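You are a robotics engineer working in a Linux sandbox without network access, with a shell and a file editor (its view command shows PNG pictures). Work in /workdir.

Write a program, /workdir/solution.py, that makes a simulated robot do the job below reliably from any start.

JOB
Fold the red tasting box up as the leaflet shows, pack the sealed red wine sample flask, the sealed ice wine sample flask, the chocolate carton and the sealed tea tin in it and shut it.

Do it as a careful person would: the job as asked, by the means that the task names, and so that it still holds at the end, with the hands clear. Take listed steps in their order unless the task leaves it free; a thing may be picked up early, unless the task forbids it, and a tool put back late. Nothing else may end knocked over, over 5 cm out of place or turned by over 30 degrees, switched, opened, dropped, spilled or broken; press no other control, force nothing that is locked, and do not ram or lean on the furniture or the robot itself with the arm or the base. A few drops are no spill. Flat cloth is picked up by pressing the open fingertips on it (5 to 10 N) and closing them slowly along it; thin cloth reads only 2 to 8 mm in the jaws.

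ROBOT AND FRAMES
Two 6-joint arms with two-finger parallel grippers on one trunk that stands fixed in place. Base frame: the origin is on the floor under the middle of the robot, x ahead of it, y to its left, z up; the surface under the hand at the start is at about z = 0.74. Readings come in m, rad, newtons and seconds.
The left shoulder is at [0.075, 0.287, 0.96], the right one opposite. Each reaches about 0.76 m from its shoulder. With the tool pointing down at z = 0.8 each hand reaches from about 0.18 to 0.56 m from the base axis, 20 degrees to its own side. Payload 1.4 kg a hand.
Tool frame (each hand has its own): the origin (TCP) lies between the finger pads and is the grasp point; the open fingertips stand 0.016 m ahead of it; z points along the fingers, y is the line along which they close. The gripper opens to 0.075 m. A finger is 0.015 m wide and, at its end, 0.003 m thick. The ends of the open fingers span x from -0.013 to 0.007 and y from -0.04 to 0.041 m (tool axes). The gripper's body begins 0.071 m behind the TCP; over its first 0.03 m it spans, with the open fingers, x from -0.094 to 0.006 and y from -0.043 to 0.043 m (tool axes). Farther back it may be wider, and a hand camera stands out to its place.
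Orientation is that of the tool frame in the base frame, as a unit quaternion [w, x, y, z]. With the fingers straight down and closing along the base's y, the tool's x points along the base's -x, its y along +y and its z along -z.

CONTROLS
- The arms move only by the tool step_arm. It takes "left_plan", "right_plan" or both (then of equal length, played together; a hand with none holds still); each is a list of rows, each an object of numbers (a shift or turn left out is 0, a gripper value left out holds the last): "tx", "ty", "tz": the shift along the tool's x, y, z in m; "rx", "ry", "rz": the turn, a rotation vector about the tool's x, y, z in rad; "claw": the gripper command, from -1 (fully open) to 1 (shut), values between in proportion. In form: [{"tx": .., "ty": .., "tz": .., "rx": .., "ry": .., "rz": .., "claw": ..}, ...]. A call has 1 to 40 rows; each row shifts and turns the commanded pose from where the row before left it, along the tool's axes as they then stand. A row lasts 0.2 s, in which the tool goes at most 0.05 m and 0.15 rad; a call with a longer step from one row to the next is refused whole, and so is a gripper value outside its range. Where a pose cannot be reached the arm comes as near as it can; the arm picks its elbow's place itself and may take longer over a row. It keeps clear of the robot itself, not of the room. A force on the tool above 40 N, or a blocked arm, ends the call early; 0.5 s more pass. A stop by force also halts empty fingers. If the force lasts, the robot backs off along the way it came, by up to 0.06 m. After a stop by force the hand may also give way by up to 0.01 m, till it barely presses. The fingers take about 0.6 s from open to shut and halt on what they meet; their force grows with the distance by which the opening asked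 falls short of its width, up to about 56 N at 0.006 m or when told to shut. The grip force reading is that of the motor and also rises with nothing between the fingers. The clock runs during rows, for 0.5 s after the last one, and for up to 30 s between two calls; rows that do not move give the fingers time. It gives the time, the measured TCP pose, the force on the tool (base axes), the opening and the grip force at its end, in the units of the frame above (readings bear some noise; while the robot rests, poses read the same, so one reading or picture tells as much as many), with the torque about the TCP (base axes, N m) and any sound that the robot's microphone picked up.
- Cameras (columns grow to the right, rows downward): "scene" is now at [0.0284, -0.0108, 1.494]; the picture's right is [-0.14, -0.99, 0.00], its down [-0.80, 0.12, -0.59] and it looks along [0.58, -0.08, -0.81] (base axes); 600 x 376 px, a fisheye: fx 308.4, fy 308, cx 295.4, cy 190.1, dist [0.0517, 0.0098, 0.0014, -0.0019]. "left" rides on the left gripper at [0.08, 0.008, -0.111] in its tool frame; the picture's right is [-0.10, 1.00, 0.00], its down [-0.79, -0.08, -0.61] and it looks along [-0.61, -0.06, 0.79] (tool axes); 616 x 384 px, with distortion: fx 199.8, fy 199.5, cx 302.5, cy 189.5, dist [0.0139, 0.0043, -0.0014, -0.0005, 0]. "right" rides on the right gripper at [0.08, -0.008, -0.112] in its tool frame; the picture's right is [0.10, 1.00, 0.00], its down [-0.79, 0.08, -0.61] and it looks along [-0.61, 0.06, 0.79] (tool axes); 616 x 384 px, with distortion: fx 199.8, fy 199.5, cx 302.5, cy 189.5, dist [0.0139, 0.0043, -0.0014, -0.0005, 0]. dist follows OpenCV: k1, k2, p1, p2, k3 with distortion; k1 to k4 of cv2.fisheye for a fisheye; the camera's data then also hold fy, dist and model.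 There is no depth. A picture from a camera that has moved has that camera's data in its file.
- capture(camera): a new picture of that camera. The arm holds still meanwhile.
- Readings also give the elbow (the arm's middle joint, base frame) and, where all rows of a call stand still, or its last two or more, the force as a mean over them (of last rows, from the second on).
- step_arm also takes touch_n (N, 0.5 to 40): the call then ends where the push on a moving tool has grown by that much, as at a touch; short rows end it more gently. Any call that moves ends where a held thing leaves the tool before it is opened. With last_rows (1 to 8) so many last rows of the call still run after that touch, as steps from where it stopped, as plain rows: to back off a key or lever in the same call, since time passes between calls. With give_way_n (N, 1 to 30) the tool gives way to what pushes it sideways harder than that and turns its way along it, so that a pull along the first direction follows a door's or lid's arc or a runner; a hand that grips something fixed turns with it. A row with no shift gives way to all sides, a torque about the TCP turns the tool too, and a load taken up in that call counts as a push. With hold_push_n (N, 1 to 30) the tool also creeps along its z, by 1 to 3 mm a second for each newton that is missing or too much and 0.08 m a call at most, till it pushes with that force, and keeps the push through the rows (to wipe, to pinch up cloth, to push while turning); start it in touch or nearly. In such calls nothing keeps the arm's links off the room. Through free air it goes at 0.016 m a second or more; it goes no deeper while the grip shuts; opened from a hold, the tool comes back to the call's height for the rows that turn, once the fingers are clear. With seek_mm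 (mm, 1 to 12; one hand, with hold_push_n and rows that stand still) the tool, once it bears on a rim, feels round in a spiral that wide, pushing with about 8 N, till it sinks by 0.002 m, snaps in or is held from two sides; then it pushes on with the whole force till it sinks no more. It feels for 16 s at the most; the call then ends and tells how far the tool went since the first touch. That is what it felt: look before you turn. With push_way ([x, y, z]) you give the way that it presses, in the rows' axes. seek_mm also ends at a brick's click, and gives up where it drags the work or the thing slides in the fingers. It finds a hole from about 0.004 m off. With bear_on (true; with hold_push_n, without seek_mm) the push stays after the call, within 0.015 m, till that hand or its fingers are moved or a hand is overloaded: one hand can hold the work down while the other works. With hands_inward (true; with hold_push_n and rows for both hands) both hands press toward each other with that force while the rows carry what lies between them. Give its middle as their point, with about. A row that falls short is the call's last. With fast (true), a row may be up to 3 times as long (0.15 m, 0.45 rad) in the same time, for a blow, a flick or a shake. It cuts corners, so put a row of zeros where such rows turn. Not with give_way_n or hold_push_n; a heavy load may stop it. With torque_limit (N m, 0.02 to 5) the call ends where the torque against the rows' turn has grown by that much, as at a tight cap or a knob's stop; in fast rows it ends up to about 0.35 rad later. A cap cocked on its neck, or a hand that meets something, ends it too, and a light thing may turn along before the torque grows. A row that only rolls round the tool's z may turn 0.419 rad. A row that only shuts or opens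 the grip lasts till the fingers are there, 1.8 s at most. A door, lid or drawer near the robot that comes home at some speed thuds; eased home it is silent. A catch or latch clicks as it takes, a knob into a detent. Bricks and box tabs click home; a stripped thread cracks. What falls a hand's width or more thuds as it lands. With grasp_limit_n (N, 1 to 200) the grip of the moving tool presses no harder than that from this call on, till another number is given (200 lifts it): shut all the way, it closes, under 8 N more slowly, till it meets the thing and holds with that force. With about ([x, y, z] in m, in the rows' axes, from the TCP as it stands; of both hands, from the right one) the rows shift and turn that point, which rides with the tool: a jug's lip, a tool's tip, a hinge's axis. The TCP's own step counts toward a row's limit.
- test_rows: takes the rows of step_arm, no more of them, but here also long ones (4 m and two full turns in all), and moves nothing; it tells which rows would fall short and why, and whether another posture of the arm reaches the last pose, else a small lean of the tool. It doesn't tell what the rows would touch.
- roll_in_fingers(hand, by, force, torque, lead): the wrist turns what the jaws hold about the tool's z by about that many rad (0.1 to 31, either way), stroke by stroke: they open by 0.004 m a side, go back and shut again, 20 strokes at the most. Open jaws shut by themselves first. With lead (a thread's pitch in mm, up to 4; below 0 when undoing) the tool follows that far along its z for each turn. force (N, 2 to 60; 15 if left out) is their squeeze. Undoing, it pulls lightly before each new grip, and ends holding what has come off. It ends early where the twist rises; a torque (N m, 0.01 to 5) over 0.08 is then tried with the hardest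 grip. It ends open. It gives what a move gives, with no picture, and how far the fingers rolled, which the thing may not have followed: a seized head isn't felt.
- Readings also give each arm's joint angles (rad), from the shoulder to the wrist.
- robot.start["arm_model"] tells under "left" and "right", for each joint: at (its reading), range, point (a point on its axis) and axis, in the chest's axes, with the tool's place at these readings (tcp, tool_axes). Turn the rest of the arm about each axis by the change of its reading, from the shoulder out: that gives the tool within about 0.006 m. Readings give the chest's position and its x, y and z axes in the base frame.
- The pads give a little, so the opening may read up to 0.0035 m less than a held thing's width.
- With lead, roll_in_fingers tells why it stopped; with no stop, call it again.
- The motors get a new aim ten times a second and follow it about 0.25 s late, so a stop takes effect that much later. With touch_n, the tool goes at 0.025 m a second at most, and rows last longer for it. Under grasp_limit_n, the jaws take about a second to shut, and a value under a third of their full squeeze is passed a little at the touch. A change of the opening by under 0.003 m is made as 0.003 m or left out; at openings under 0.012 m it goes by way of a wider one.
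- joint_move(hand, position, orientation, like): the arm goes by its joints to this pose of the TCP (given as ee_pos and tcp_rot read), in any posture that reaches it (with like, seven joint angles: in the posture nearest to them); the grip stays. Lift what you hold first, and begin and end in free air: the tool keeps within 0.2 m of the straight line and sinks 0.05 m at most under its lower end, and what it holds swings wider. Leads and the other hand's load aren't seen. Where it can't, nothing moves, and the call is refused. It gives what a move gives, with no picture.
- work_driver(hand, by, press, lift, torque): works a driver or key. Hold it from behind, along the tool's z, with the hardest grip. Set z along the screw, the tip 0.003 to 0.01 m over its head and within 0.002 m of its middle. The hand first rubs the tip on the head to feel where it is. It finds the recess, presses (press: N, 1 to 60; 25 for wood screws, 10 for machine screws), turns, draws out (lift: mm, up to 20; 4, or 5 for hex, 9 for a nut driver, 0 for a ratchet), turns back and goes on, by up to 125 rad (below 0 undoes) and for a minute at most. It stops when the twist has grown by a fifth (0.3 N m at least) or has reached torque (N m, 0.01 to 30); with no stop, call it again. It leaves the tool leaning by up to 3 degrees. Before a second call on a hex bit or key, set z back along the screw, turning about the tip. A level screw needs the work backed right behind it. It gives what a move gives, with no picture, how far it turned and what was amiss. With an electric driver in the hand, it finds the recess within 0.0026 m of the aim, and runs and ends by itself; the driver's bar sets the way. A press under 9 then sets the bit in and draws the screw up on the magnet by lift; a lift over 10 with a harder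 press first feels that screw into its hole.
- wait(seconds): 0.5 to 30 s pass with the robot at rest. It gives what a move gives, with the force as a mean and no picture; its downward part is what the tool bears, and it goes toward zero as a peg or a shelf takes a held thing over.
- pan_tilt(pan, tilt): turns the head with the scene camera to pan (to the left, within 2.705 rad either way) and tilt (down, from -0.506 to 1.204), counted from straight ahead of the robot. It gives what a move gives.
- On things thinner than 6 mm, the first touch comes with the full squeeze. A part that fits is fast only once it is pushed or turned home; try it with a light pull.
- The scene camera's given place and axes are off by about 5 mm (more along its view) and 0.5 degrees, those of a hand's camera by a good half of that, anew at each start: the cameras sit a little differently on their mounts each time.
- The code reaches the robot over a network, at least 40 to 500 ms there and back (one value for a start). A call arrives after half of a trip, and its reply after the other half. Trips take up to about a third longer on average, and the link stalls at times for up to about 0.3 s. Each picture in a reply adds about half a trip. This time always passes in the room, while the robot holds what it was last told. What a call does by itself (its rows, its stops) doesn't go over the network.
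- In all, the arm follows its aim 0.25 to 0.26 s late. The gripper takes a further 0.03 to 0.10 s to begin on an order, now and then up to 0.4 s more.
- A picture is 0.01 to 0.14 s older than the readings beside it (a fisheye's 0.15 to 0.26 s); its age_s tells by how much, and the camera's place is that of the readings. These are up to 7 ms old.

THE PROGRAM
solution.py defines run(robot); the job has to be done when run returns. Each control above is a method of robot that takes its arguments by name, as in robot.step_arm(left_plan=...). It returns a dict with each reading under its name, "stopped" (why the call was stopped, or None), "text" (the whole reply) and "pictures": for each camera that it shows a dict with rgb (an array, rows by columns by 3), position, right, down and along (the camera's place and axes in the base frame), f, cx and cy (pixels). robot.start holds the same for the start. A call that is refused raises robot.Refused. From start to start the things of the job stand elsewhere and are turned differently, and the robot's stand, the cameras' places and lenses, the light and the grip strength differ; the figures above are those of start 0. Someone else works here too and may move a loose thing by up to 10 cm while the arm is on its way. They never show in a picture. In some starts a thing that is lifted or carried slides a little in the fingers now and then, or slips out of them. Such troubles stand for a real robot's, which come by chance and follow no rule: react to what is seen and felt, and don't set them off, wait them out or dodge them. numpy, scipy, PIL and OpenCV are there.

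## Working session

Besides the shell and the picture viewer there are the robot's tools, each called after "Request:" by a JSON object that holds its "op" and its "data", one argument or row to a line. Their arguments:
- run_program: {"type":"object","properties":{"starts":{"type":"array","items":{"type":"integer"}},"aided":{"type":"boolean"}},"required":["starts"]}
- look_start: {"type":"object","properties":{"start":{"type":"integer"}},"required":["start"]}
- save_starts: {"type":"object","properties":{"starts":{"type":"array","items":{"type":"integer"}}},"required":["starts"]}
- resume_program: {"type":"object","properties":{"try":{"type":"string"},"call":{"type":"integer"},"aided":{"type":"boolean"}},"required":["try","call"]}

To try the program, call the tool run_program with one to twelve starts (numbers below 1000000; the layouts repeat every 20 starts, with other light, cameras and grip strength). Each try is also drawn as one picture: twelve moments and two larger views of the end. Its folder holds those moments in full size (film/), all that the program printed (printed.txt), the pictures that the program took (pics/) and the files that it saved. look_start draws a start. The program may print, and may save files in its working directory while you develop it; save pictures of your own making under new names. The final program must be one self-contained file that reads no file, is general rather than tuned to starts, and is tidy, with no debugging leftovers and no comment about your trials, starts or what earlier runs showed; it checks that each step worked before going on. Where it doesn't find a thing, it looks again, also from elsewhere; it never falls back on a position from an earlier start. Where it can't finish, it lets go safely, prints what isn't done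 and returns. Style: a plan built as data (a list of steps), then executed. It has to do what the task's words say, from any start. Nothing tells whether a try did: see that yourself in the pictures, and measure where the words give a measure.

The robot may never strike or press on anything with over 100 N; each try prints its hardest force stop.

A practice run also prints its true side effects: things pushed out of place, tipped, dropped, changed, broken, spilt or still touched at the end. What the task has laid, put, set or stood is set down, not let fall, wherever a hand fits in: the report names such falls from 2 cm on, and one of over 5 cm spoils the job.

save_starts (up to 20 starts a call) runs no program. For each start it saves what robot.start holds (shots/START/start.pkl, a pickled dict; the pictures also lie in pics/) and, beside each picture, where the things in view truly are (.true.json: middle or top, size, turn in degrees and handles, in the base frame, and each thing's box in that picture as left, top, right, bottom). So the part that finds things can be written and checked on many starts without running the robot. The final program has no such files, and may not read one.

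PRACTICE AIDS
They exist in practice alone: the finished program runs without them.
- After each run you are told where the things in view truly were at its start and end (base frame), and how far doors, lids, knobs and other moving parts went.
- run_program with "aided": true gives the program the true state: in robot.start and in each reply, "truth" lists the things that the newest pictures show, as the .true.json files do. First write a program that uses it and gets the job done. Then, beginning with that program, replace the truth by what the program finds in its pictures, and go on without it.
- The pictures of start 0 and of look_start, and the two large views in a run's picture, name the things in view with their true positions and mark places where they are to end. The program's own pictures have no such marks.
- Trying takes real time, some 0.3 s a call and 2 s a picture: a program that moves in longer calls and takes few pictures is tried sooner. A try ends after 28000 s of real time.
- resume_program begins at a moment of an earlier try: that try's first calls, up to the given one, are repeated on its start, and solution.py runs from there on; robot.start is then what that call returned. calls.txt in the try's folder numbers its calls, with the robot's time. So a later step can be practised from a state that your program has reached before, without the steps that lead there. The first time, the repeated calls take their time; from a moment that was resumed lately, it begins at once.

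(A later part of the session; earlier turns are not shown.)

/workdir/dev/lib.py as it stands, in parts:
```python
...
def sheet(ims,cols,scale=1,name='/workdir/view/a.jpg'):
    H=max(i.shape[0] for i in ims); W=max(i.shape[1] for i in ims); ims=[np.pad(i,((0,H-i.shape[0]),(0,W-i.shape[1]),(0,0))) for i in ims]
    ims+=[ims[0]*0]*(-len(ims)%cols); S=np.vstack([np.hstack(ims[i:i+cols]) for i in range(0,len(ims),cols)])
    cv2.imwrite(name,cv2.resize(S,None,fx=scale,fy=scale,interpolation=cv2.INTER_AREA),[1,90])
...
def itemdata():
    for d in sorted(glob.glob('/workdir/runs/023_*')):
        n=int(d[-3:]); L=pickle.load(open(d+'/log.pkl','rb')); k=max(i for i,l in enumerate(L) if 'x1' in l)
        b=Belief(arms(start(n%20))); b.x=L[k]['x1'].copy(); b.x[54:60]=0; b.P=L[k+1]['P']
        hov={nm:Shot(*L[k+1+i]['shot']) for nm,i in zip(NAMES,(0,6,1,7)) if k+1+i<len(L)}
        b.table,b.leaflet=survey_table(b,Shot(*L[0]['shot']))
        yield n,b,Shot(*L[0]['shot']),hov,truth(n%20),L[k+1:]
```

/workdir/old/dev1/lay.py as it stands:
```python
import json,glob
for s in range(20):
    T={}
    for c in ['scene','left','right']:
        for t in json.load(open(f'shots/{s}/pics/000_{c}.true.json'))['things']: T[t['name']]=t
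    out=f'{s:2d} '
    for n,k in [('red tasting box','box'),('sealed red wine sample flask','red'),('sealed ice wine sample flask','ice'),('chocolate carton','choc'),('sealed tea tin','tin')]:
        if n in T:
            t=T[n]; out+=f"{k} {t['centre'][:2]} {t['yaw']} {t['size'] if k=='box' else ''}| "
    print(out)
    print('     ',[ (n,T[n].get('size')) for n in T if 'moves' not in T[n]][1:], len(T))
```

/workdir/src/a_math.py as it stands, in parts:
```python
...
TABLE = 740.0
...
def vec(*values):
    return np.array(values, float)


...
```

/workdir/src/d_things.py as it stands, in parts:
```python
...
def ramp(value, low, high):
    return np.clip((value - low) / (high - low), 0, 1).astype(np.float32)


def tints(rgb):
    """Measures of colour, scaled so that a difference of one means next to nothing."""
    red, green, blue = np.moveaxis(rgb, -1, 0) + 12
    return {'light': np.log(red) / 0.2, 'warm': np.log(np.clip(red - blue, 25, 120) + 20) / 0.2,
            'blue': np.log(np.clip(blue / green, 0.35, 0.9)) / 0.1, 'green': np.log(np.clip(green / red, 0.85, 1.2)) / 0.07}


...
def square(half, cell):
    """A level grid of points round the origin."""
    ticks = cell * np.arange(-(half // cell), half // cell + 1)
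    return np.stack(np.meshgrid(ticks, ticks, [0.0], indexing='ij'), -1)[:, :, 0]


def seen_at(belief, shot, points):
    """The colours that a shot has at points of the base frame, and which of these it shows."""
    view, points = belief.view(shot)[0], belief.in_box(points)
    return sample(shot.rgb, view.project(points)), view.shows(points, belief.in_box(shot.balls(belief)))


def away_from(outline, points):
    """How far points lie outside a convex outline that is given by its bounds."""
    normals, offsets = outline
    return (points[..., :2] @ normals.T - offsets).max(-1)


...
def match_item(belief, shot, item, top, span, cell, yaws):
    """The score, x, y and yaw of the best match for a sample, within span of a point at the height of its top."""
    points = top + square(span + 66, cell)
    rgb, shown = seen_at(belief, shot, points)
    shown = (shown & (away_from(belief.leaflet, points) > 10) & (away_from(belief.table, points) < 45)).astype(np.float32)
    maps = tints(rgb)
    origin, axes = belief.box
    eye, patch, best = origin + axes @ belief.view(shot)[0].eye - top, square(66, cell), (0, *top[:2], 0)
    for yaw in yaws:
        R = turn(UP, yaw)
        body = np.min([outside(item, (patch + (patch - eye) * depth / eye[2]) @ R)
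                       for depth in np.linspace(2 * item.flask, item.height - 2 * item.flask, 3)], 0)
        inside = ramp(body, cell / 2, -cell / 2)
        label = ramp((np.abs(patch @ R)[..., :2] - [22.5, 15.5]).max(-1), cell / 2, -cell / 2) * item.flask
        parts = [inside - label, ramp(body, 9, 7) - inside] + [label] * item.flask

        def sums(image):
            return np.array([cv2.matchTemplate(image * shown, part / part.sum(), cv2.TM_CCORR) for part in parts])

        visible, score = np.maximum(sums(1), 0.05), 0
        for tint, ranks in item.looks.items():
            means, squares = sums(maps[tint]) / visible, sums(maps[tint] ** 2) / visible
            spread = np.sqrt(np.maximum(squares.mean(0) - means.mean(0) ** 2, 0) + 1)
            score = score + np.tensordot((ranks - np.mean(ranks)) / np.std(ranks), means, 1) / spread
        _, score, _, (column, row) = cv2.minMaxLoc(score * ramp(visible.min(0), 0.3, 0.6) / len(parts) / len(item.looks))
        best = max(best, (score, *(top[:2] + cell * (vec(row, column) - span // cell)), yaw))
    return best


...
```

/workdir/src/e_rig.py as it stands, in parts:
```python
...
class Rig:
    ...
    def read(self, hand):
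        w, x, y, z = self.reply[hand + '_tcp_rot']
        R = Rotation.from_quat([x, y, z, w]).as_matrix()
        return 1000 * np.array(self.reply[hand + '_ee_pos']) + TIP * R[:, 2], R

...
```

```bash
cd /workdir; cat src/g_fold.py src/h_lid.py
```

```text
# ---------------------------------------------------------------- folding

class Hold:
    """A fingertip that keeps the box down, at that one of some places and in that posture in which it has
    most room beside the other hand's work."""

    def __init__(self, rig, hand, places, work):
        self.rig, self.hand = rig, hand
        busy = np.vstack([rig.posture(OTHER[hand], aim)[1] for aim in work])

        def room(choice):
            _, balls, free = rig.posture(hand, rig.pose(*choice, 0))
            upper = rig.belief.in_box(balls[balls[:, 2] > TABLE + 25])
            return min(free, clearance(balls, busy), 3 * card_clearance(rig.belief.angles, upper) - 10)

        choices = [(vec(*place, 2), mirrored(hand, turn(U, roll) @ down(yaw, pitch)))
                   for place in places for yaw in (20, -15, -50, -90, -125) for pitch in (0, -20, -35) for roll in (0, -25)]
        self.place, self.R = max(choices, key=room)
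        rig.say('hold', self.place, self.R[:, 0], self.R[:, 2], round(room((self.place, self.R))))
        self.spot = rig.pose(self.place, self.R, 0)
        self.above = rig.pose(self.place + 10 * UP, self.R, 0)

    def take(self, force):
        self.spot = self.rig.pose(self.place, self.R, 0)
        self.rig.go({self.hand: [self.press(0), self.press(force)]}, step=8)

    def press(self, force, against=(0, 0, 0)):
        return self.spot._replace(wrench=np.r_[self.rig.belief.box[1] @ against - force * UP, 0, 0, 0])


class Flap:
    """A flap that lies on the table, as worked on with the flat back of one hand's shut fingers."""

    def __init__(self, rig, hand, creases, hinge, length, R):
        self.rig, self.hand, self.creases, self.hinge, self.length, self.R = rig, hand, creases, vec(*hinge, 0), length, R
        self.out = PANELS[creases[0]].out
        self.touch = -2 * np.sign(R[:, 1] @ self.out) * V + 6 * np.clip(-10 * R[2, 0], -1, 1) * U

    @property
    def angle(self):
        return sum(self.rig.belief.angles[crease] for crease in self.creases)

    def expect(self, angle, spread):
        for crease in self.creases:
            self.rig.belief.expect(crease, angle / len(self.creases), spread / len(self.creases))

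    def ray(self, angle):
        return self.out * cos(angle) + UP * sin(angle)

    def pose(self, place, lean, force=(0, 0, 0), width=0):
        """The leading fingertip at a place given from the crease. The hand leans over the flap (below 0: away from
        it) by as nearly this angle as the arm can."""
        touch = self.touch + np.sign(self.touch[1]) * width / 2 * V
        for change in sorted(range(-12, 60, 3), key=abs):
            R = turn(np.cross(self.out, UP), lean + change) @ self.R
            aim = self.rig.pose(self.hinge + place, R, width, touch, force)
            if self.rig.posture(self.hand, aim)[2] > 0:
                return aim
        raise OutOfReach(f'the {self.hand} hand cannot reach the {self.creases[-1]}')


def take_position(rig, flap, hold):
    """Hold the box down with one hand, bring the other beside the flap's edge and look."""
    beside = flap.pose(flap.out * (flap.length + 10) + 10 * UP, 15)
    rig.travel({flap.hand: beside, hold.hand: hold.above})
    rig.settle(*HANDS, within=2.5, tries=1)
    hold.take(12)
    rig.belief.loosen(2)
    rig.look(flap.hand)


def prise(rig, flap, hold, push=12):
    """Get a flap's edge off the table: press on it toward the crease and take it up by friction."""
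    out, length = flap.out, flap.length
    for _ in range(5):
        if flap.angle > 9:
            return
        rig.go({flap.hand: [flap.pose(out * (length + 7) + 3 * UP, 15), flap.pose(out * (length + 5), 15, -2 * UP),
                            flap.pose(out * length, 15, -3 * out - 2 * UP), flap.pose(out * length, 15, -push * out - 2 * UP)],
                hold.hand: [hold.press(14)] * 3 + [hold.press(14, 0.7 * push * out)]}, step=5)
        arc = [(0, 1), (3, 1), (7, 1), (12, 1), (19, 1), (28, 0.95), (38, 0.9), (48, 0.8), (58, 0.6)]
        rig.go({flap.hand: [flap.pose(length * flap.ray(a), 15 + 0.15 * a,
                                      min(2.5, 1 + 0.3 * a) * flap.ray(a + 90) - push * part * flap.ray(a)) for a, part in arc],
                hold.hand: [hold.press(14, 0.7 * push * part * cos(a) * out) for a, part in arc]}, step=20)
        rig.go({flap.hand: [flap.pose((length + 9) * flap.ray(42), 15), flap.pose(out * (length + 10) + 14 * UP, 15)],
                hold.hand: [hold.press(10)]})
        flap.expect(16, 12)
        rig.belief.loosen(2)
        rig.look(flap.hand, 12)
        rig.look(hold.hand, 8)
        rig.tell('prise')
    raise Failed(f'the {flap.creases[-1]} does not come off the table')


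def overfold(rig, flap, hold, to, seconds):
    """Go under a raised flap, bend it this far over and keep it there while the crease sets."""
    length, start = flap.length, flap.angle

    def under(angle, push):
        lean = np.interp(angle, [10, 50], [-10, -30])
        place = length * flap.ray(angle) - 13 * flap.ray(max(angle, 85 + lean))
        return flap.pose(vec(*place[:2], max(place[2], 0) + 1), lean, push * flap.ray(min(angle + 90, max(angle + 90, 150))))

    first = under(start, 0)
    path = [first._replace(tip=first.tip + rig.belief.box[1] @ flap.out * 9)]
    path += [under(a, np.interp(a, [start, start + 25], [1, 2.5])) for a in np.linspace(start, to, 10)]
    rig.go({flap.hand: path + [under(to, 4)], hold.hand: [hold.press(10)]}, step=13)
    rig.wait(seconds)
    rig.go({flap.hand: [flap.pose((length - 10) * flap.ray(a), -30) for a in (to - 25, 100, 60)]}, step=20)
    flap.expect(0.6 * to, 8)


def raise_side(rig, hand):
    s = SIGN[hand]
    flap = Flap(rig, hand, [hand + ' side'], (0, 106 * s), 51, down())
    hold = Hold(rig, OTHER[hand], [(10, -38 * s), (10, -20 * s)], [flap.pose(35 * flap.ray(70), 25), flap.pose(38 * flap.ray(145), -30)])
    take_position(rig, flap, hold)
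    prise(rig, flap, hold)
    overfold(rig, flap, hold, 143, 6)
    rig.look(hand)
    rig.tell('side')


def fold_ear(rig, hand, end):
    """Pinch an ear and turn it in as far as the wrist goes. Its side is kept short of upright, or the ear would jam."""
    s, e, side, ear = SIGN[hand], {'front': -1, 'back': 1}[end], hand + ' side', f'{hand} {end} ear'
    start = rig.belief.angles[ear]

    def grip(way, angle, width=0, lift=0):
        R, shift = placed({side: min(rig.belief.angles[side], 84), ear: angle})[ear]
        return rig.pose(R @ vec(e * 104, s * (132 + lift), 0) + shift, R @ turn(U, -90 * s) @ down(*way), width)

    def farthest(way):
        angle = start
        while angle < 150 and rig.posture(hand, grip(way, angle))[2] > 0:
            angle += 3
        return angle - 3

    way = max(((yaw, pitch) for pitch in (0, -8, 8, -16) for yaw in (0, 180)), key=farthest)
    most = farthest(way)
    rig.say(ear, way, most)
    stroke = [grip(way, a) for a in np.linspace(start, most, int((most - start) / 7) + 2)]
    hold = Hold(rig, OTHER[hand], [(190, -50 * s)], stroke[::4])
    rig.travel({hand: grip(way, start, 24, 32), hold.hand: hold.above})
    hold.take(6)
    rig.belief.loosen(3)
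    rig.look(hand)
    rig.go({hand: [grip(way, start, 24, 20), grip(way, start, 24)]}, step=15)
    rig.settle(hand, within=2.5, tries=1)
    rig.go({hand: [grip(way, a) for a in [start] * 2 + [*np.arange(start, most, 7), most]]}, swing=0.135)
    if most > 120:
        rig.wait(5)
    back = 0.6 * most - (0 if most > 120 else 8)
    rig.go({hand: [grip(way, a) for a in np.arange(most, back, -7)] + [grip(way, back, 20)] * 3 + [grip(way, back, 20, 36)]}, swing=0.135)
    rig.belief.expect(ear, back, 8)
    rig.belief.loosen(3)
    rig.look(hand, 12)
    rig.tell(ear)


def pinching(direction, flip):
    """Tool axes, as on the flat blank, of fingers that pinch a panel and point this way along it."""
    along = vec(cos(direction), sin(direction), 0)
    return np.c_[np.cross(flip * UP, along), flip * UP, along]


def tip_tray(rig, wall, angle, grip_u, pitch, crease_x, end_x):
    """Take the tray by both sides and tip it onto a wall, so that the table folds that wall up."""
    hinge, out = PANELS[wall].hinge, PANELS[wall].out
    slide = crease_x - rig.belief.box[0][0] - hinge[0]

    def grip(hand, tilt, width=0, lift=0, push=0, base=0):
        s, side = SIGN[hand], hand + ' side'
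        R, shift = placed({side: 92 if out[0] > 0 else min(rig.belief.angles[side], 88)})[side]
        tipped = turn(np.cross(UP, out), tilt)
        place = hinge + tipped @ (R @ vec(grip_u, s * (137 + lift), 0) + shift - hinge)
        return rig.pose(place + U * (base + (slide - base) * (1 - cos(tilt)) / (1 - cos(angle))), tipped @ R @ pinching(-s * (90 + pitch), -s),
                        width, force=-push * UP)

    def both(stages, **options):
        rig.go({h: [grip(h, *stage) for stage in stages] for h in HANDS}, **options)

    rig.travel({h: grip(h, 0, 24, 35) for h in HANDS})
    rig.belief.loosen(3)
    for h in HANDS:
        rig.look(h)
    both([(0, 24, 25), (0, 24)], step=15)
    rig.settle(*HANDS, within=2.5, tries=1)
    tilts = np.linspace(0, angle, 15)
    both([(0,)] * 3 + [(a, 0, 0, 2) for a in tilts])
    rig.wait(5)
    rig.shoot('scene')
    moved = end_x - rig.belief.box[0][0]
    both([(a, 0, 0, 0, moved) for a in [*tilts[::-1], 0]] + [(0, 20, lift, 0, moved) for lift in (0, 0, 0, 40)])
    rig.belief.x[Belief.PLACE] += rig.belief.box[1] @ U * moved
    rig.belief.expect(wall, 0.6 * angle, 8)
    rig.belief.loosen(4)
    for h in HANDS:
        rig.look(h, 12)
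    rig.tell(wall)


def roll_front(rig, hand):
    """Push the front wall up against a side that the other hand keeps upright, roll the inner wall over the ears
    with one finger while the other backs the front wall, and pinch the two together till the tabs are home."""
    s, v, other = SIGN[hand], 15 * SIGN[hand], OTHER[hand]
    R0 = mirrored(hand, down(-90, -15))
    ahead = np.sign(R0[0, 1]) * V

    def at(wall, roll, lean, width, push=0, off=2):
        R, shift = placed({'front wall': wall, 'wall top': roll / 2, 'inner wall': roll / 2})['inner wall']
        place = R @ vec(-171.5, v, -off) + shift + 15 * turn(V, max(wall + roll, 104 + lean)) @ U
        return rig.pose(place, turn(V, lean) @ R0, width, ahead * width / 2, push * R[:, 2])

    def side(angle, width, lift=0, push=0):
        R, shift = placed({other + ' side': angle})[other + ' side']
        return rig.pose(R @ vec(12, -s * (135 + lift), 0) + shift, R @ pinching(s * 95, s), width, force=push * vec(0, s * 0.5, -1))

    wall, now = rig.belief.angles['front wall'], rig.belief.angles[other + ' side']
    stages = [(wall, 0, -5, 0, 0, 14), (wall, 0, -5, 0), (60, 8, -15, 0, 1), (80, 22, -20, 20, 1.5), (90, 35, -25, 44, 2), (92, 60, -25, 44, 3), (92, 90, -20, 44, 4),
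              (91, 115, -10, 40, 4), (90, 140, 0, 32, 3)]
    rig.travel({hand: at(*stages[0]), other: side(now, 24, 35)}, 110)
    rig.go({other: [side(now, 24), side(now, 24), side(90, 0), side(90, 0), side(92, 0, 0, 6)]}, step=15)
    rig.belief.loosen(2)
    rig.belief.expect(other + ' side', 91, 2)
    rig.look(hand)

    def astride(z, width, lean=0, push=0):
        return rig.pose((-66, v, z), turn(V, lean) @ R0, width, -ahead * max(width, 6) / 2, -push * UP)

    rig.go({hand: [at(*stage) for stage in stages]}, step=12)
    rig.go({hand: [astride(4, 26, 0, 10)]}, step=12)
    rig.go({hand: [astride(7, 24), astride(8, 14)]}, step=12)
    rig.go({hand: [astride(8, 0, -3), astride(8, 0, -8), astride(8, 0)]}, step=12)
    rig.shoot(hand)
    rig.wait(2)
    rig.go({hand: [rig.pose((-63, v, z), R0, 26) for z in (10, 10, 10, 75)], other: [side(90, 20)] * 3 + [side(90, 20, 40)]})
    for crease in ('front wall', 'wall top', 'inner wall', *(f'{h} {part}' for h in HANDS for part in ('side', 'front ear'))):
        rig.belief.expect(crease, 90, 1)
    rig.belief.loosen(4)
    rig.look(hand, 12)
    rig.look(other, 12)
    rig.tell('rolled')


def fold_lid_flap(rig, hand, flap):
    """Pinch a wing or the tuck, and turn it in as far as the wrist goes, with the lid where that is farthest."""
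    s, other = SIGN[hand], OTHER[hand]
    spot, ways, lids = ((262, 60), (130, 140, 150, 165), [(45, 15), (45, 25)]) if flap == 'tuck' else \
        ((196, 126), (100, 108, 116, 124, 130), [(45, 42)])

    def grip(way, back, lid, angle, width=0, away=0, sink=0):
        places = placed({'back wall': back, 'lid': lid, flap: angle})
        R, shift = places[flap]
        return rig.pose(R @ mirrored(hand, (*spot, 0)) + shift - sink * sin(angle) * places['lid'][0][:, 2],
                        R @ pinching(-s * way, -s), width, away * UP)

    def reaches(*stage):
        return rig.posture(hand, grip(*stage))[2] > 0

    def lid():
        return rig.belief.angles['back wall'], rig.belief.angles['lid']

    def span(choice):
        way, bent = choice
        least = next((a for a in range(10, 41, 5) if reaches(way, *lid(), a, 36, 35, 35) and reaches(way, *lid(), a)), None)
        most = next((a for a in range(110 if flap == 'tuck' else 150, 80, -2) if reaches(way, *bent, a)), None)
        return (most, -least) if most and least else (0, 0)

    way, bent = max(((way, bent) for way in ways for bent in lids), key=span)
    most, least = np.abs(span((way, bent)))
    rig.say(flap, way, bent, most, least)
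    press = [rig.pose((-25, -96 * s, z), mirrored(other, down(0, 0, -60)), 0, force=-f * UP) for z, f in ((64, 0), (51, 0), (51, 8))]
    rig.travel({hand: grip(way, *lid(), least, 36, 35, 35), other: press[0]}, 110)
    rig.go({other: press[1:]}, step=8)
    rig.belief.loosen(3)
    rig.look(hand, 12)
    rig.settle(hand, within=2.5, tries=1)
    rig.go({hand: [grip(way, *lid(), least, 36, 0, 35)]}, step=15)
    rig.shoot(hand)
    start, rest = vec(*lid(), least), 0.58 * most
    stages = [start, start, *np.linspace(start, (*bent, 80), 6), *np.linspace((*bent, 80), (*bent, most), 8)[1:]]
    rig.go({hand: [grip(way, *stage) for stage in stages]}, step=15)
    rig.wait(5)
    rig.go({hand: [grip(way, *bent, a) for a in np.linspace(most, rest, 8)]}, step=15)
    free = (40, 20)
    if flap == 'tuck':
        far = next(a for a in range(66, 20, -3) if reaches(way, 50, a, 45))
        rig.say('far', far)
        rig.go({hand: [grip(way, *stage) for stage in np.linspace((*bent, rest), (50, far, 45), 5)]}, step=15)
        rig.wait(3)
        free = (48, 0.55 * far)
    rig.go({hand: [grip(way, *free, rest)] + [grip(way, *free, rest, 24)] * 3 + [grip(way, *free, rest, 24, 45)]}, step=15)
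    for crease, angle in zip(('back wall', 'lid', flap), (*free, rest)):
        rig.belief.expect(crease, angle, 6)
    rig.belief.loosen(3)
    rig.look(other, 12)
    rig.look(hand, 12)
    rig.tell(flap)
```

```bash
cd /workdir; cat dev/harness.py dev/mk.py dev/dry.py dev/lib.py dev/e5.py dev/e6.py dev/t5.py dev/t4.py dev/t3.py dev/pics.py dev/lay.py
```

```text
import pickle, traceback
DRY=False
def I(v): return ','.join(str(int(round(x))) for x in v)
def AB(n): return ''.join(w[0] for w in n.replace('red tasting box ','').replace('lid wing','wing').replace('lid flap','tuck').split()).upper()
def tang(T): return ' '.join(sorted(f"{AB(t['name'])}={t['now']:.0f}" for t in T or [] if 'now' in t and abs(t['now'])>2))+''.join(f" B{I(np.array(t['centre'])*1000)},{t['yaw']+90:.0f},{t.get('tilt',0):.0f}" for t in T or [] if t['name']=='red tasting box')
class Dev(Rig):
    def __init__(s,robot):
        s.io=dict(out=open('out.txt','w'),log=[],states={},T=None)
        if STATE:
            d=pickle.loads(STATE); A={}
            for h in HANDS: A[h]=Arm.__new__(Arm); A[h].__dict__.update(d['arms'][h])
            b=Belief(A); b.__dict__.update(d['belief']); d.update(arms=A,belief=b,aim={h:Aim(*a) for h,a in d['aim'].items()},robot=robot); s.__dict__.update(d)
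        else: s.calls=0; Rig.__init__(s,robot)
    def mark(s):
        d={k:v for k,v in s.__dict__.items() if k not in('io','robot')}
        d.update(arms={h:a.__dict__ for h,a in s.arms.items()},belief={k:v for k,v in s.belief.__dict__.items() if k!='arms'},aim={h:tuple(a) for h,a in s.aim.items()},reply={k:v for k,v in s.reply.items() if k not in('pictures','truth')})
        s.io['states'][s.calls]=pickle.dumps(d)
    def say(s,*a): print(*a,file=s.io['out'],flush=True)
    def call(s,control,**k):
        s.mark(); r=Rig.call(s,control,**k); s.calls+=1
        if r.get('truth'): s.io['T']=r['truth']
        extra=[(k,r[k]) for k in r if not any(x in k for x in ('allow','arm_model','_ee_pos','_tcp_rot','contact_force','wrist_torque','gripper_width','finger_force','joint angles','_elbow','chest','head pan','mean force','stops so far')) and k not in ('stopped','text','time','truth','pictures','taken')]
        if extra: s.say(f'#{s.calls} !!',str(extra)[:200])
        return r
    def show(s,*hs,tag=''):
        o=f'#{s.calls} {tag}'
        for h in hs:
            t=s.at(h); o+=f" {h[0]} {I(t)} e {I(t-s.belief.in_box(s.aim[h].tip))} F {I(s.reply[h+'_contact_force'])} w{s.width(h):.0f}"
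        s.say(o,'|',tang(s.io['T']))
    def go(s,paths,*a,**k):
        import sys
        try: Rig.go(s,paths,*a,**k)
        finally:
            f=sys._getframe(1)
            if f.f_code.co_name not in ('settle','calibrate','travel','take'): s.show(*paths,tag=f.f_code.co_name)
    def shoot(s,camera):
        sh=Rig.shoot(s,camera); s.io['log'].append(dict(call=s.calls,shot=(camera,sh.picture,sh.q,sh.widths),x=s.belief.x.copy(),P=s.belief.P.copy(),truth=s.io['T'])); return sh
    def look(s,camera,*a,**k):
        if DRY: s.calls+=1; return {n:(50,50) for n in PANELS}
        r=Rig.look(s,camera,*a,**k); s.io['log'][-1].update(x1=s.belief.x.copy(),counts=r)
        if not r: s.say(f'#{s.calls} look {camera} FAILED')
        return r
    def tell(s,tag=''):
        s.say(f"#{s.calls} [{tag}] t={s.reply['time']:.0f} est",' '.join(sorted(f'{AB(n)}={a:.0f}' for n,a in s.belief.angles.items() if abs(a)>2)),'B'+I(s.belief.x[Belief.PLACE]),'| true',tang(s.io['T']))
    def cheat(s):
        for t in s.io['T'] or []:
            n=t['name'].replace('red tasting box ','').replace('lid wing','wing').replace('lid flap','tuck')
            if 'now' in t and n in CREASES: s.belief.expect(n,t['now'],2)
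def run(robot):
    np.set_printoptions(suppress=True,linewidth=200,precision=2)
    g=Dev(robot)
    try: main(g)
    except Exception: g.say(f'#{g.calls}',' / '.join(l.strip() for l in traceback.format_exc().splitlines() if 'File' in l and 'line' in l)[-300:],traceback.format_exc().splitlines()[-1])
    g.mark(); pickle.dump(g.io['log'],open('log.pkl','wb')); pickle.dump(g.io['states'],open('states.pkl','wb'))
# mk.py exp1,exp2 [RUN CALL]
import sys,pickle,glob
st=None
if len(sys.argv)>2: st=pickle.load(open(glob.glob(f'/workdir/runs/{sys.argv[2]}*/states.pkl')[0],'rb'))[int(sys.argv[3])]
rd=lambda n:open(f'/workdir/dev/{n}.py').read()
open('/workdir/solution.py','w').write(''.join(open(f).read() for f in sorted(glob.glob('/workdir/src/*.py')))+f'\nSTATE={st!r}\n'+rd('harness')+''.join(rd(n) for n in sys.argv[1].split(',')))
# kinematic dry run of solution.py: dry.py [start]
import os,sys; os.makedirs('/tmp/dry',exist_ok=True); os.chdir('/tmp/dry')
exec(compile(open('/workdir/solution.py').read(),'solution.py','exec'))
DRY=True
class Fake:
    class Refused(Exception): pass
    def __init__(s,n):
        s.start=pickle.load(open(f'/workdir/shots/{n}/start.pkl','rb')); s.r={k:v for k,v in s.start.items() if k not in('arm_model',)}
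        g=Dev(s); s.a=g.arms; s.c=dict(g.command); s.r.update(g.reply); s.r.update(stopped=None,text='')
    def step_arm(s,**k):
        for h in HANDS:
            if h+'_plan' not in k: continue
            p,R=s.c[h]; p=p-TIP*R[:,2]; q=np.array(s.r[h+'_joint angles'])[JOINTS]; n=len(k[h+'_plan'])
            for w in k[h+'_plan']:
                t=np.array([w['tx'],w['ty'],w['tz']]); r=[w['rx'],w['ry'],w['rz']]; assert norm(t)<=0.05 and norm(r)<=0.15,(t,r)
                p=p+R@t*1000; R=R@matrix(r); q=s.a[h].solve(p+TIP*R[:,2],R,q)[0]
            s.c[h]=(p+TIP*R[:,2],R); s.r.update({h+'_ee_pos':p/1000,h+'_tcp_rot':np.roll(Rotation.from_matrix(R).as_quat(),1),h+'_joint angles':np.insert(q,2,0),h+'_gripper_width':(1-w['claw'])*0.0375})
        s.r['time']+=0.2*n+0.7; return dict(s.r)
    def wait(s,seconds): s.r['time']+=seconds; return dict(s.r)
    def pan_tilt(s,**k): return dict(s.r)
    def capture(s,camera): return dict(pictures=s.start['pictures'])
_go=Dev.go
def go(s,paths,*a,**k):
    _go(s,paths,*a,**k)
    for h in paths:
        q=s.belief.joints(h,*s.aim[h][:2],s.q(h))[0]; p,R=s.arms[h].pose(q)[:2]
        s.robot.r.update({h+'_ee_pos':(p-TIP*R[:,2])/1000,h+'_tcp_rot':np.roll(Rotation.from_matrix(R).as_quat(),1),h+'_joint angles':np.insert(q,2,0)})
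    s.reply=dict(s.robot.r)
Dev.go=go
if __name__=='__main__':
  for n in sys.argv[1:] or [11]:
    f=Fake(n); t0=f.r['time']; run(f)
    print(n,' ; '.join(l.strip() for l in open('out.txt') if '|' not in l)[-500:],'sim s',round(f.r['time']-t0))
import glob,pickle,sys,json,time,copy
for _f in sorted(glob.glob('/workdir/src/*.py')): exec(compile(open(_f).read(),_f,'exec'))
np.set_printoptions(suppress=True,linewidth=200,precision=2)
def start(n): return pickle.load(open(f'/workdir/shots/{n}/start.pkl','rb'))
def truth(n):
    T={}
    for f in glob.glob(f'/workdir/shots/{n}/pics/*.true.json'):
        j=json.load(open(f))
        for t in (j if isinstance(j,list) else j.get('things',j)): T[t['name']]=t
    return T
def arms(st): return {h:Arm(st['arm_model'][h],np.array(st['chest position'])) for h in HANDS}
def mkshot(cam,pic,read): return Shot(cam,pic,{h:np.array(read[h+'_joint angles'])[JOINTS] for h in HANDS},{h:1000*read[h+'_gripper_width'] for h in HANDS})
def total(r): return tuple(np.sum(list(r.values()),0).tolist())
def draw(b,shot,z=2,text=''):
    im=cv2.resize(np.ascontiguousarray(shot.picture['rgb'][...,::-1]),None,fx=z,fy=z,interpolation=cv2.INTER_CUBIC); v=b.view(shot)[0]; pl=placed(b.angles)
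    T,S=(np.array(c)[RIM_PANEL] for c in zip(*pl.values())); P=np.einsum('nij,nj->ni',T,RIM)+S
    ok=(first_hit(pl,v.eye,P)>1-2/np.linalg.norm(P-v.eye,axis=1))&v.shows(P,b.in_box(shot.balls(b)))
    for p in v.project(P[ok]): cv2.circle(im,tuple(int(round(a*16)) for a in (p+.5)*z-.5),10,(0,255,0),-1,cv2.LINE_AA,4)
    if shot.camera!='scene': im=np.ascontiguousarray(im[::-1,::-1])
    cv2.putText(im,text,(4,16),0,0.5,(255,255,0),1); return im
def sheet(ims,cols,scale=1,name='/workdir/view/a.jpg'):
    H=max(i.shape[0] for i in ims); W=max(i.shape[1] for i in ims); ims=[np.pad(i,((0,H-i.shape[0]),(0,W-i.shape[1]),(0,0))) for i in ims]
    ims+=[ims[0]*0]*(-len(ims)%cols); S=np.vstack([np.hstack(ims[i:i+cols]) for i in range(0,len(ims),cols)])
    cv2.imwrite(name,cv2.resize(S,None,fx=scale,fy=scale,interpolation=cv2.INTER_AREA),[1,90])
NAMES={'red wine flask':'sealed red wine sample flask','ice wine flask':'sealed ice wine sample flask','chocolate carton':'chocolate carton','tea tin':'sealed tea tin'}
def ortho(b,sh,c,yaw,z,half=(70,45),res=0.5):
    v=b.view(sh)[0]; g=np.mgrid[half[0]:-half[0]:-res,half[1]:-half[1]:-res,0:1].transpose(1,2,3,0)[:,:,0]
    P=g@turn(UP,yaw).T+vec(c[0],c[1],TABLE+z); return np.ascontiguousarray(sample(sh.rgb,v.project(b.in_box(P)))[...,::-1].astype(np.uint8))
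def itemdata():
    for d in sorted(glob.glob('/workdir/runs/023_*')):
        n=int(d[-3:]); L=pickle.load(open(d+'/log.pkl','rb')); k=max(i for i,l in enumerate(L) if 'x1' in l)
        b=Belief(arms(start(n%20))); b.x=L[k]['x1'].copy(); b.x[54:60]=0; b.P=L[k+1]['P']
        hov={nm:Shot(*L[k+1+i]['shot']) for nm,i in zip(NAMES,(0,6,1,7)) if k+1+i<len(L)}
        b.table,b.leaflet=survey_table(b,Shot(*L[0]['shot']))
        yield n,b,Shot(*L[0]['shot']),hov,truth(n%20),L[k+1:]
def main(g):
    tip_tray(g,'back wall',85,25,-46,250,345)
    if DRY: g.belief.expect('back wall',34)
    fold_lid_flap(g,'left','left wing')
    fold_lid_flap(g,'right','right wing')
    g.go({'right':[g.pose((60,-110,200),down(0,-30),20)]})
    fold_lid_flap(g,'right','tuck')
    g.shoot('scene')
def back(a): return a.R[:,2] if a.R[0,2]>0 else -UP
NAMES={'R':'sealed red wine sample flask','I':'sealed ice wine sample flask','C':'chocolate carton','T':'sealed tea tin'}
def main(g):
    T={t['name']:t for t in g.robot.start.get('truth',[])}
    if DRY:
        import json,glob
        for f in glob.glob(f'/workdir/shots/{n}/pics/*.true.json'): T.update({t['name']:t for t in json.load(open(f))['things']})
    calibrate(g)
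    for l in g.io['log']: T.update({t['name']:t for t in l['truth'] or []})
    for pair in ('RC','IT'):
        G={}
        for h,k in zip(HANDS,pair):
            t=T[NAMES[k]]; c=vec(*(1000*np.array(t['centre'][:2])),TABLE+6)
            yaws=[t['yaw']+90,t['yaw']-90] if k!='T' else [bearing(*(c-g.arms[h].points[0])[:2])+d for d in (0,45,-45,90,-90)]
            yaws.sort(key=lambda y:-cos(y))
            ch=[Aim(c,down(y,p),70,NO_PUSH) for p in (0,-10,10,-20,20,-30,-40) for y in yaws]
            G[h]=next(a for a in ch if g.posture(h,a)[2]>0 and g.posture(h,a._replace(tip=c-85*back(a)))[2]>0)
            g.say(k,G[h].tip,G[h].R[:,2])
        up={h:a._replace(tip=a.tip-85*back(a)) for h,a in G.items()}
        g.travel(up); g.settle(*HANDS,tries=1)
        for h in HANDS: g.shoot(h)
        g.wait(0.5); g.show(*HANDS,tag='free')
        g.go({h:[a] for h,a in G.items()},step=20); g.settle(*HANDS,tries=1)
        for h in HANDS: g.shoot(h)
        g.go({h:[a._replace(width=0)]*2 for h,a in G.items()},grasp_limit_n=10)
        g.say([g.reply[h+'_finger_force'] for h in HANDS])
        g.go({h:[a._replace(width=0)] for h,a in up.items()},step=20)
        for h in HANDS: g.shoot(h)
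        g.go({h:[a._replace(width=0)] for h,a in G.items()},step=20)
        g.go({h:[a,a,a,up[h]] for h,a in G.items()},step=20)
    park(g); g.shoot('scene')
exec(open('/workdir/dev/lib.py').read())
C=[];G={}
for n,b,sc,hov,T,L in itemdata():
    for nm,item in ITEMS.items():
        if nm[0] not in sys.argv[1]: continue
        for sh in (sc,hov.get(nm,sc)):
            c=np.array(T[NAMES[nm]]['centre'])*1000; G.setdefault(nm,[]).append(round(100*find_item(b,sh,item,c,45)[1])); sh=copy.copy(sh); px=b.view(sh)[0].project(b.in_box(c+square(55,55).reshape(-1,3)))
            m=np.zeros(sh.rgb.shape[:2],np.uint8); cv2.fillConvexPoly(m,cv2.convexHull(px.astype(np.int32)),1)
            sh.rgb=cv2.inpaint(sh.rgb.astype(np.uint8),m,3,cv2.INPAINT_TELEA).astype(np.float32)
            sp,s=find_item(b,sh,item,*(((430,0),399) if sh.camera=='scene' else (c,129))); C.append((s,b,sh,vec(*sp[:2],TABLE+21),f'{n}{nm[0]}{sh.camera[0]}'))
print({k:sorted(v)[:5] for k,v in G.items()})
C.sort(key=lambda a:-a[0]); A=[]; print([(t[-1],round(t[0]*100)) for t in C[:10]])
for s,b,sh,c,tag in C[:10]:
    P=c+square(75,1); rgb,shown=seen_at(b,sh,P); shown&=(away_from(b.leaflet,P)>10)&(away_from(b.table,P)<45)
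    a=np.ascontiguousarray((rgb[...,::-1]*shown[...,None]).astype(np.uint8)); cv2.putText(a,f'{tag} {s:.2f}',(2,12),0,0.4,(255,255,0)); A.append(a)
sheet(A,10)
exec(open('/workdir/dev/lib.py').read())
res={}
for n in [*range(20),*range(200,220)]:
    st=start(n); b=Belief(arms(st)); T=truth(n); sc=mkshot('scene',st['pictures']['scene'],st); b.x[60:62]=np.array(T['red tasting box']['centre'][:2])*1000; b.table=bounds(square(1000,1000).reshape(-1,3)); b.leaflet=bounds(square(1000,1000).reshape(-1,3)+1700*U)
    for cam in ('scene','left','right'):
        sh=mkshot(cam,st['pictures'][cam],st)
        for nm,item in ITEMS.items():
            if cam not in ('scene',item.hand): continue
            t=T[NAMES[nm]]; c=np.array(t['centre'])*1000
            vis=seen_at(b,sh,c+square(50,10))[1].mean()
            if vis<0.85: continue
            sp,s=find_item(b,sh,item,(430,SIGN[item.hand]*230) if cam=='scene' else c,300 if cam=='scene' else 130)
            ok=norm(sp[:2]-c[:2])<(35 if cam=='scene' else 70)
            res.setdefault((nm,cam=='scene'),[]).append(round(s*100) if ok else -round(s*100))
            if not ok: print('miss',n,cam,nm,(sp[:2]-c[:2]).round(),round(s,2))
            if ok and item.flask and cap_evidence(b,sh,item,sp,0)*cos(sp[2]-t['yaw']-90)<0.05: print('cap',n,cam,nm,round(cap_evidence(b,sh,item,sp,0)*cos(sp[2]-t['yaw']-90),2))
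for k,v in res.items(): print(k,len(v),sorted(v)[:8],np.median(v))
exec(open('/workdir/dev/lib.py').read())
for n,b,sc,hov,T,L in itemdata():
    o=f'{n}'; tb=T['red tasting box']; 
    for i,(nm,item) in enumerate(ITEMS.items()):
        t=T[NAMES[nm]]; c=(np.array(t['centre'])-tb['centre'])*1000; ty=t['yaw']+90
        dy=b.x[62]-tb['yaw']-90; c=turn(UP,dy)@c+b.box[0]; ty+=dy
        if item.flask: c=c-11.5*turn(UP,ty)@U
        k=(0,6,1,7)[i]; o+=' |'
        for j,sh in enumerate([sc]+[Shot(*L[k+m]['shot']) for m in (0,2) if k+m<len(L)]):
            t0=time.time(); sp,s=find_item(b,sh,item,(430,SIGN[item.hand]*230) if j==0 else c+[20,-30,0],300 if j==0 else 120)
            e=''
            if item.flask: e=f" c{cap_evidence(b,sh,item,sp,0)*np.sign(cos(sp[2]-ty))*10:.0f}"
            o+=f" {s*100:.0f}:{norm(sp[:2]-c[:2]):.0f}"+(f"/{(sp[2]-ty+90)%180-90:.0f}" if i<3 else '')+e
            if j==1: c=vec(*sp[:2],0)
    print(o)
print(time.time()-t0)
# best false score: same search with the item painted over
F={}
for n,b,sc,hov,T,L in itemdata():
    print(n,'left edge',round(max(y for y in range(600) if away_from(b.table,vec(400,y,0))<0)),'leaflet',min(x for x in range(400,1200) if away_from(b.leaflet,vec(x,0,0))<0),end='; ')
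    for nm,item in ITEMS.items():
        for sh in (sc,hov.get(nm,sc)):
            c=np.array(T[NAMES[nm]]['centre'])*1000; sh=copy.copy(sh); px=b.view(sh)[0].project(b.in_box(c+square(62,62).reshape(-1,3)))
            m=np.zeros(sh.rgb.shape[:2],np.uint8); cv2.fillConvexPoly(m,cv2.convexHull(px.astype(np.int32)),1)
            sh.rgb=cv2.inpaint(sh.rgb.astype(np.uint8),m,3,cv2.INPAINT_TELEA).astype(np.float32)
            F.setdefault(nm,[]).append(round(100*find_item(b,sh,item,(430,0),399)[1]))
print({k:sorted(v)[-5:] for k,v in F.items()})
# pics.py RUN cols scale sel  (sel: python slice or list of call numbers)
exec(open('/workdir/dev/lib.py').read())
d=sorted(glob.glob(f'/workdir/runs/{sys.argv[1]}*/'))[-1]; L=pickle.load(open(d+'log.pkl','rb')); sel=sys.argv[4]
L=eval(f'L[{sel}]') if ':' in sel else [l for l in L if l['call'] in eval(f'[{sel}]')]
b=Belief(arms(start(11))); ims=[]
for l in L:
    b.x=l.get('x1',l['x']); sh=Shot(*l['shot']); t=f"#{l['call']} {sh.camera} {total(l['counts']) if l.get('counts') else ''}"
    if len(sys.argv)>5: b.x=b.x.copy(); b.x[61]+=5000
    ims.append(draw(b,sh,float(sys.argv[3]),t))
sheet(ims,int(sys.argv[2]))
exec(open('/workdir/dev/lib.py').read())
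for s in range(20):
    T=truth(s)
    print(s,' | '.join(f"{k} {round(T[n]['centre'][0]*1000)},{round(T[n]['centre'][1]*1000)},{(T[n]['yaw']+270)%360-180:.0f}" for n,k in [('red tasting box','B'),('sealed red wine sample flask','R'),('sealed ice wine sample flask','I'),('chocolate carton','C'),('sealed tea tin','T')] if n in T))
```

```bash
cd /workdir; time python3 dev/t5.py rc; python3 dev/lay.py
```

```text
{'red wine flask': [48, 53, 53, 56, 57], 'chocolate carton': [65, 69, 70, 72, 72]}
[('109cs', 58), ('101cr', 57), ('101cs', 56), ('109rs', 54), ('104cs', 54), ('114cs', 54), ('118cs', 54), ('105cr', 54), ('115cs', 53), ('105cs', 53)]
0 B 298,-33,14 | R 347,212,-2 | I 459,225,-86 | C 300,-279,-68 | T 535,-220,104
1 B 452,-95,-10 | R 329,117,-5 | I 548,110,-152 | C 534,-315,7 | T 347,-439,-31
2 B 442,-83,-11 | R 314,188,3 | I 504,173,-16 | C 282,-258,58 | T 434,-360,116
3 B 403,-71,0 | R 303,128,-3 | I 475,111,-2 | C 332,-296,10 | T 489,-336,-123
4 B 413,11,-36 | R 300,221,-13 | I 526,220,-170 | C 332,-235,-98 | T 466,-278,-137
5 B 437,126,7 | R 378,318,-1 | I 594,330,-33 | C 279,-176,-71 | T 574,-70,49
6 B 326,2,-29 | R 252,248,178 | I 465,203,-18 | C 349,-215,-164 | T 463,-286,113
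7 B 406,21,-19 | R 313,277,-9 | I 493,282,-8 | C 307,-217,68 | T 498,-226,-146
8 B 406,12,-5 | R 348,291,1 | I 500,269,-9 | C 305,-200,-95 | T 508,-208,137
9 B 367,-14,-13 | R 255,173,-173 | I 482,157,3 | C 426,-290,78 | T 237,-344,-76
10 B 427,-125,21 | R 336,110,0 | I 533,137,173 | C 404,-379,80 | T 522,-326,-117
11 B 402,47,1 | R 308,283,5 | I 555,259,-11 | C 324,-217,133 | T 478,-190,-175
12 B 338,-12,8 | R 321,216,8 | I 493,220,12 | C 377,-298,-71 | T 555,-214,-123
13 B 441,-67,33 | R 291,151,6 | I 463,182,-30 | C 388,-386,-53 | T 483,-329,153
14 B 430,129,-25 | R 359,327,-112 | I 491,336,0 | C 321,-166,147 | T 443,-150,-64
15 B 419,36,30 | R 332,222,-16 | I 575,229,146 | C 321,-226,16 | T 532,-276,-118
16 B 338,-15,-5 | R 312,226,-124 | I 506,222,-16 | C 280,-269,100 | T 490,-231,105
17 B 275,65,6 | R 259,289,-5 | I 458,313,33 | C 422,-259,-149 | T 232,-154,-68
18 B 376,-75,18 | R 321,165,-1 | I 578,168,-18 | C 421,-334,-24 | T 570,-267,25
19 B 449,-39,-26 | R 289,160,17 | I 484,166,-18 | C 383,-337,-94 | T 511,-335,146
real	0m37.594s
user	0m37.156s
sys	0m0.244s
```

View /workdir/view/a.jpg

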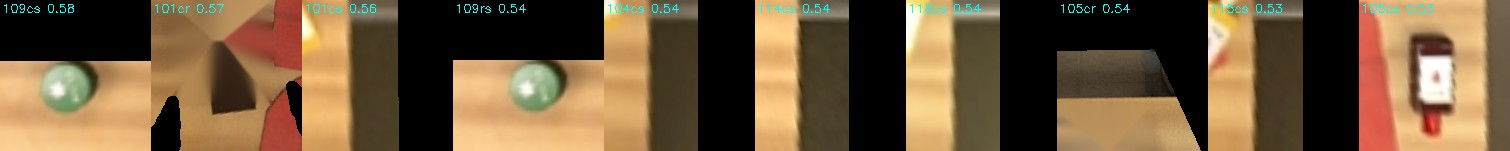

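```bash
cd /workdir; python3 - <<'EOF'
s=open('src/d_things.py').read()
s=s.replace("""    shown = (shown & (away_from(belief.leaflet, points) > 10) & (away_from(belief.table, points) < 45)).astype(np.float32)
    maps = tints(rgb)
""","""    maps = tints(rgb)
    shown &= (away_from(belief.leaflet, points) > 10) & (away_from(belief.table, points) < 45)
    shown = (shown & ((maps['green'] < 1.3) | (rgb[..., 1] < 60) | ('green' in item.looks))).astype(np.float32)
    on_table = away_from(belief.table, top + square(span, cell)) < 0
""")
s=s.replace("""        _, score, _, (column, row) = cv2.minMaxLoc(score * ramp(visible.min(0), 0.3, 0.6) / len(parts) / len(item.looks))
""","""        score *= on_table * ramp(visible.min(0), 0.3, 0.6) / len(parts) / len(item.looks)
        _, score, _, (column, row) = cv2.minMaxLoc(score)
""")
open('src/d_things.py','w').write(s)
EOF
python3 dev/t5.py rcit; python3 dev/t4.py
```

```text
{'red wine flask': [48, 53, 53, 56, 57], 'ice wine flask': [75, 75, 76, 77, 77], 'chocolate carton': [65, 69, 70, 72, 72], 'tea tin': [74, 75, 75, 76, 76]}
[('118il', 60), ('101cr', 57), ('105cs', 53), ('118is', 52), ('114is', 52), ('104is', 51), ('104is', 51), ('101is', 51), ('113rs', 51), ('104rs', 50)]
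miss 5 right chocolate carton [-104.  122.] 0.42
miss 205 right chocolate carton [-98. 138.] 0.44
('red wine flask', False) 38 [54, 60, 61, 61, 61, 62, 63, 63] 67.0
('chocolate carton', False) 33 [-44, -42, 46, 52, 52, 53, 55, 56] 66.0
('tea tin', False) 13 [72, 73, 75, 77, 77, 78, 80, 80] 80.0
('chocolate carton', True) 29 [59, 60, 60, 62, 66, 69, 69, 69] 72.0
('tea tin', True) 5 [64, 73, 74, 74, 80] 74.0
('red wine flask', True) 28 [48, 54, 59, 60, 60, 62, 63, 63] 68.0
('ice wine flask', False) 7 [74, 78, 79, 80, 81, 84, 84] 80.0
('ice wine flask', True) 4 [74, 81, 81, 81] 81.0
```

View /workdir/view/a.jpg

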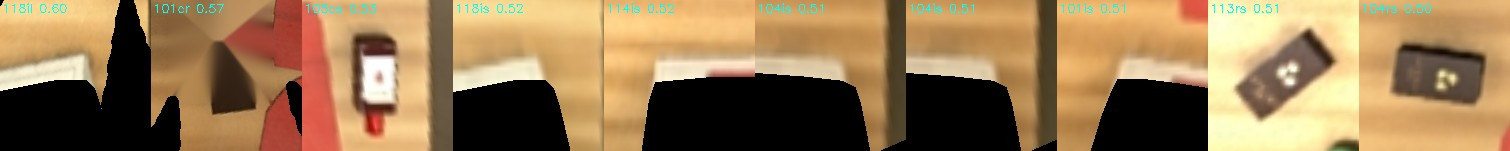

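```bash
cd /workdir; grep -n "on_table" src/d_things.py
```

```text
76:    on_table = away_from(belief.table, top + square(span, cell)) < 0
95:        score *= on_table * ramp(visible.min(0), 0.3, 0.6) / len(parts) / len(item.looks)
```

```bash
cd /workdir; cat > dev/t6.py <<'EOF'
exec(open('/workdir/dev/lib.py').read())
A=[]
for n,b,sc,hov,T,L in itemdata():
    if n not in (100,101,104,114,118): continue
    P=vec(600,0,TABLE)+square(450,3); rgb,shown=seen_at(b,sc,P)
    a=np.ascontiguousarray(rgb[...,::-1].astype(np.uint8))
    a[np.abs(away_from(b.leaflet,P))<2]=(255,0,0); a[np.abs(away_from(b.table,P))<2]=(0,255,0)
    A.append(np.ascontiguousarray(a[::-1,::-1]))
    print(n,[(k,(np.array(t['centre'])*1000).round(),(np.array(t['size'])*1000).round(),round(t['yaw'])) for k,t in T.items() if 'leaf' in k])
sheet(A,5)
EOF
python3 dev/t6.py
```

```text
100 []
101 []
104 []
114 []
118 []
```

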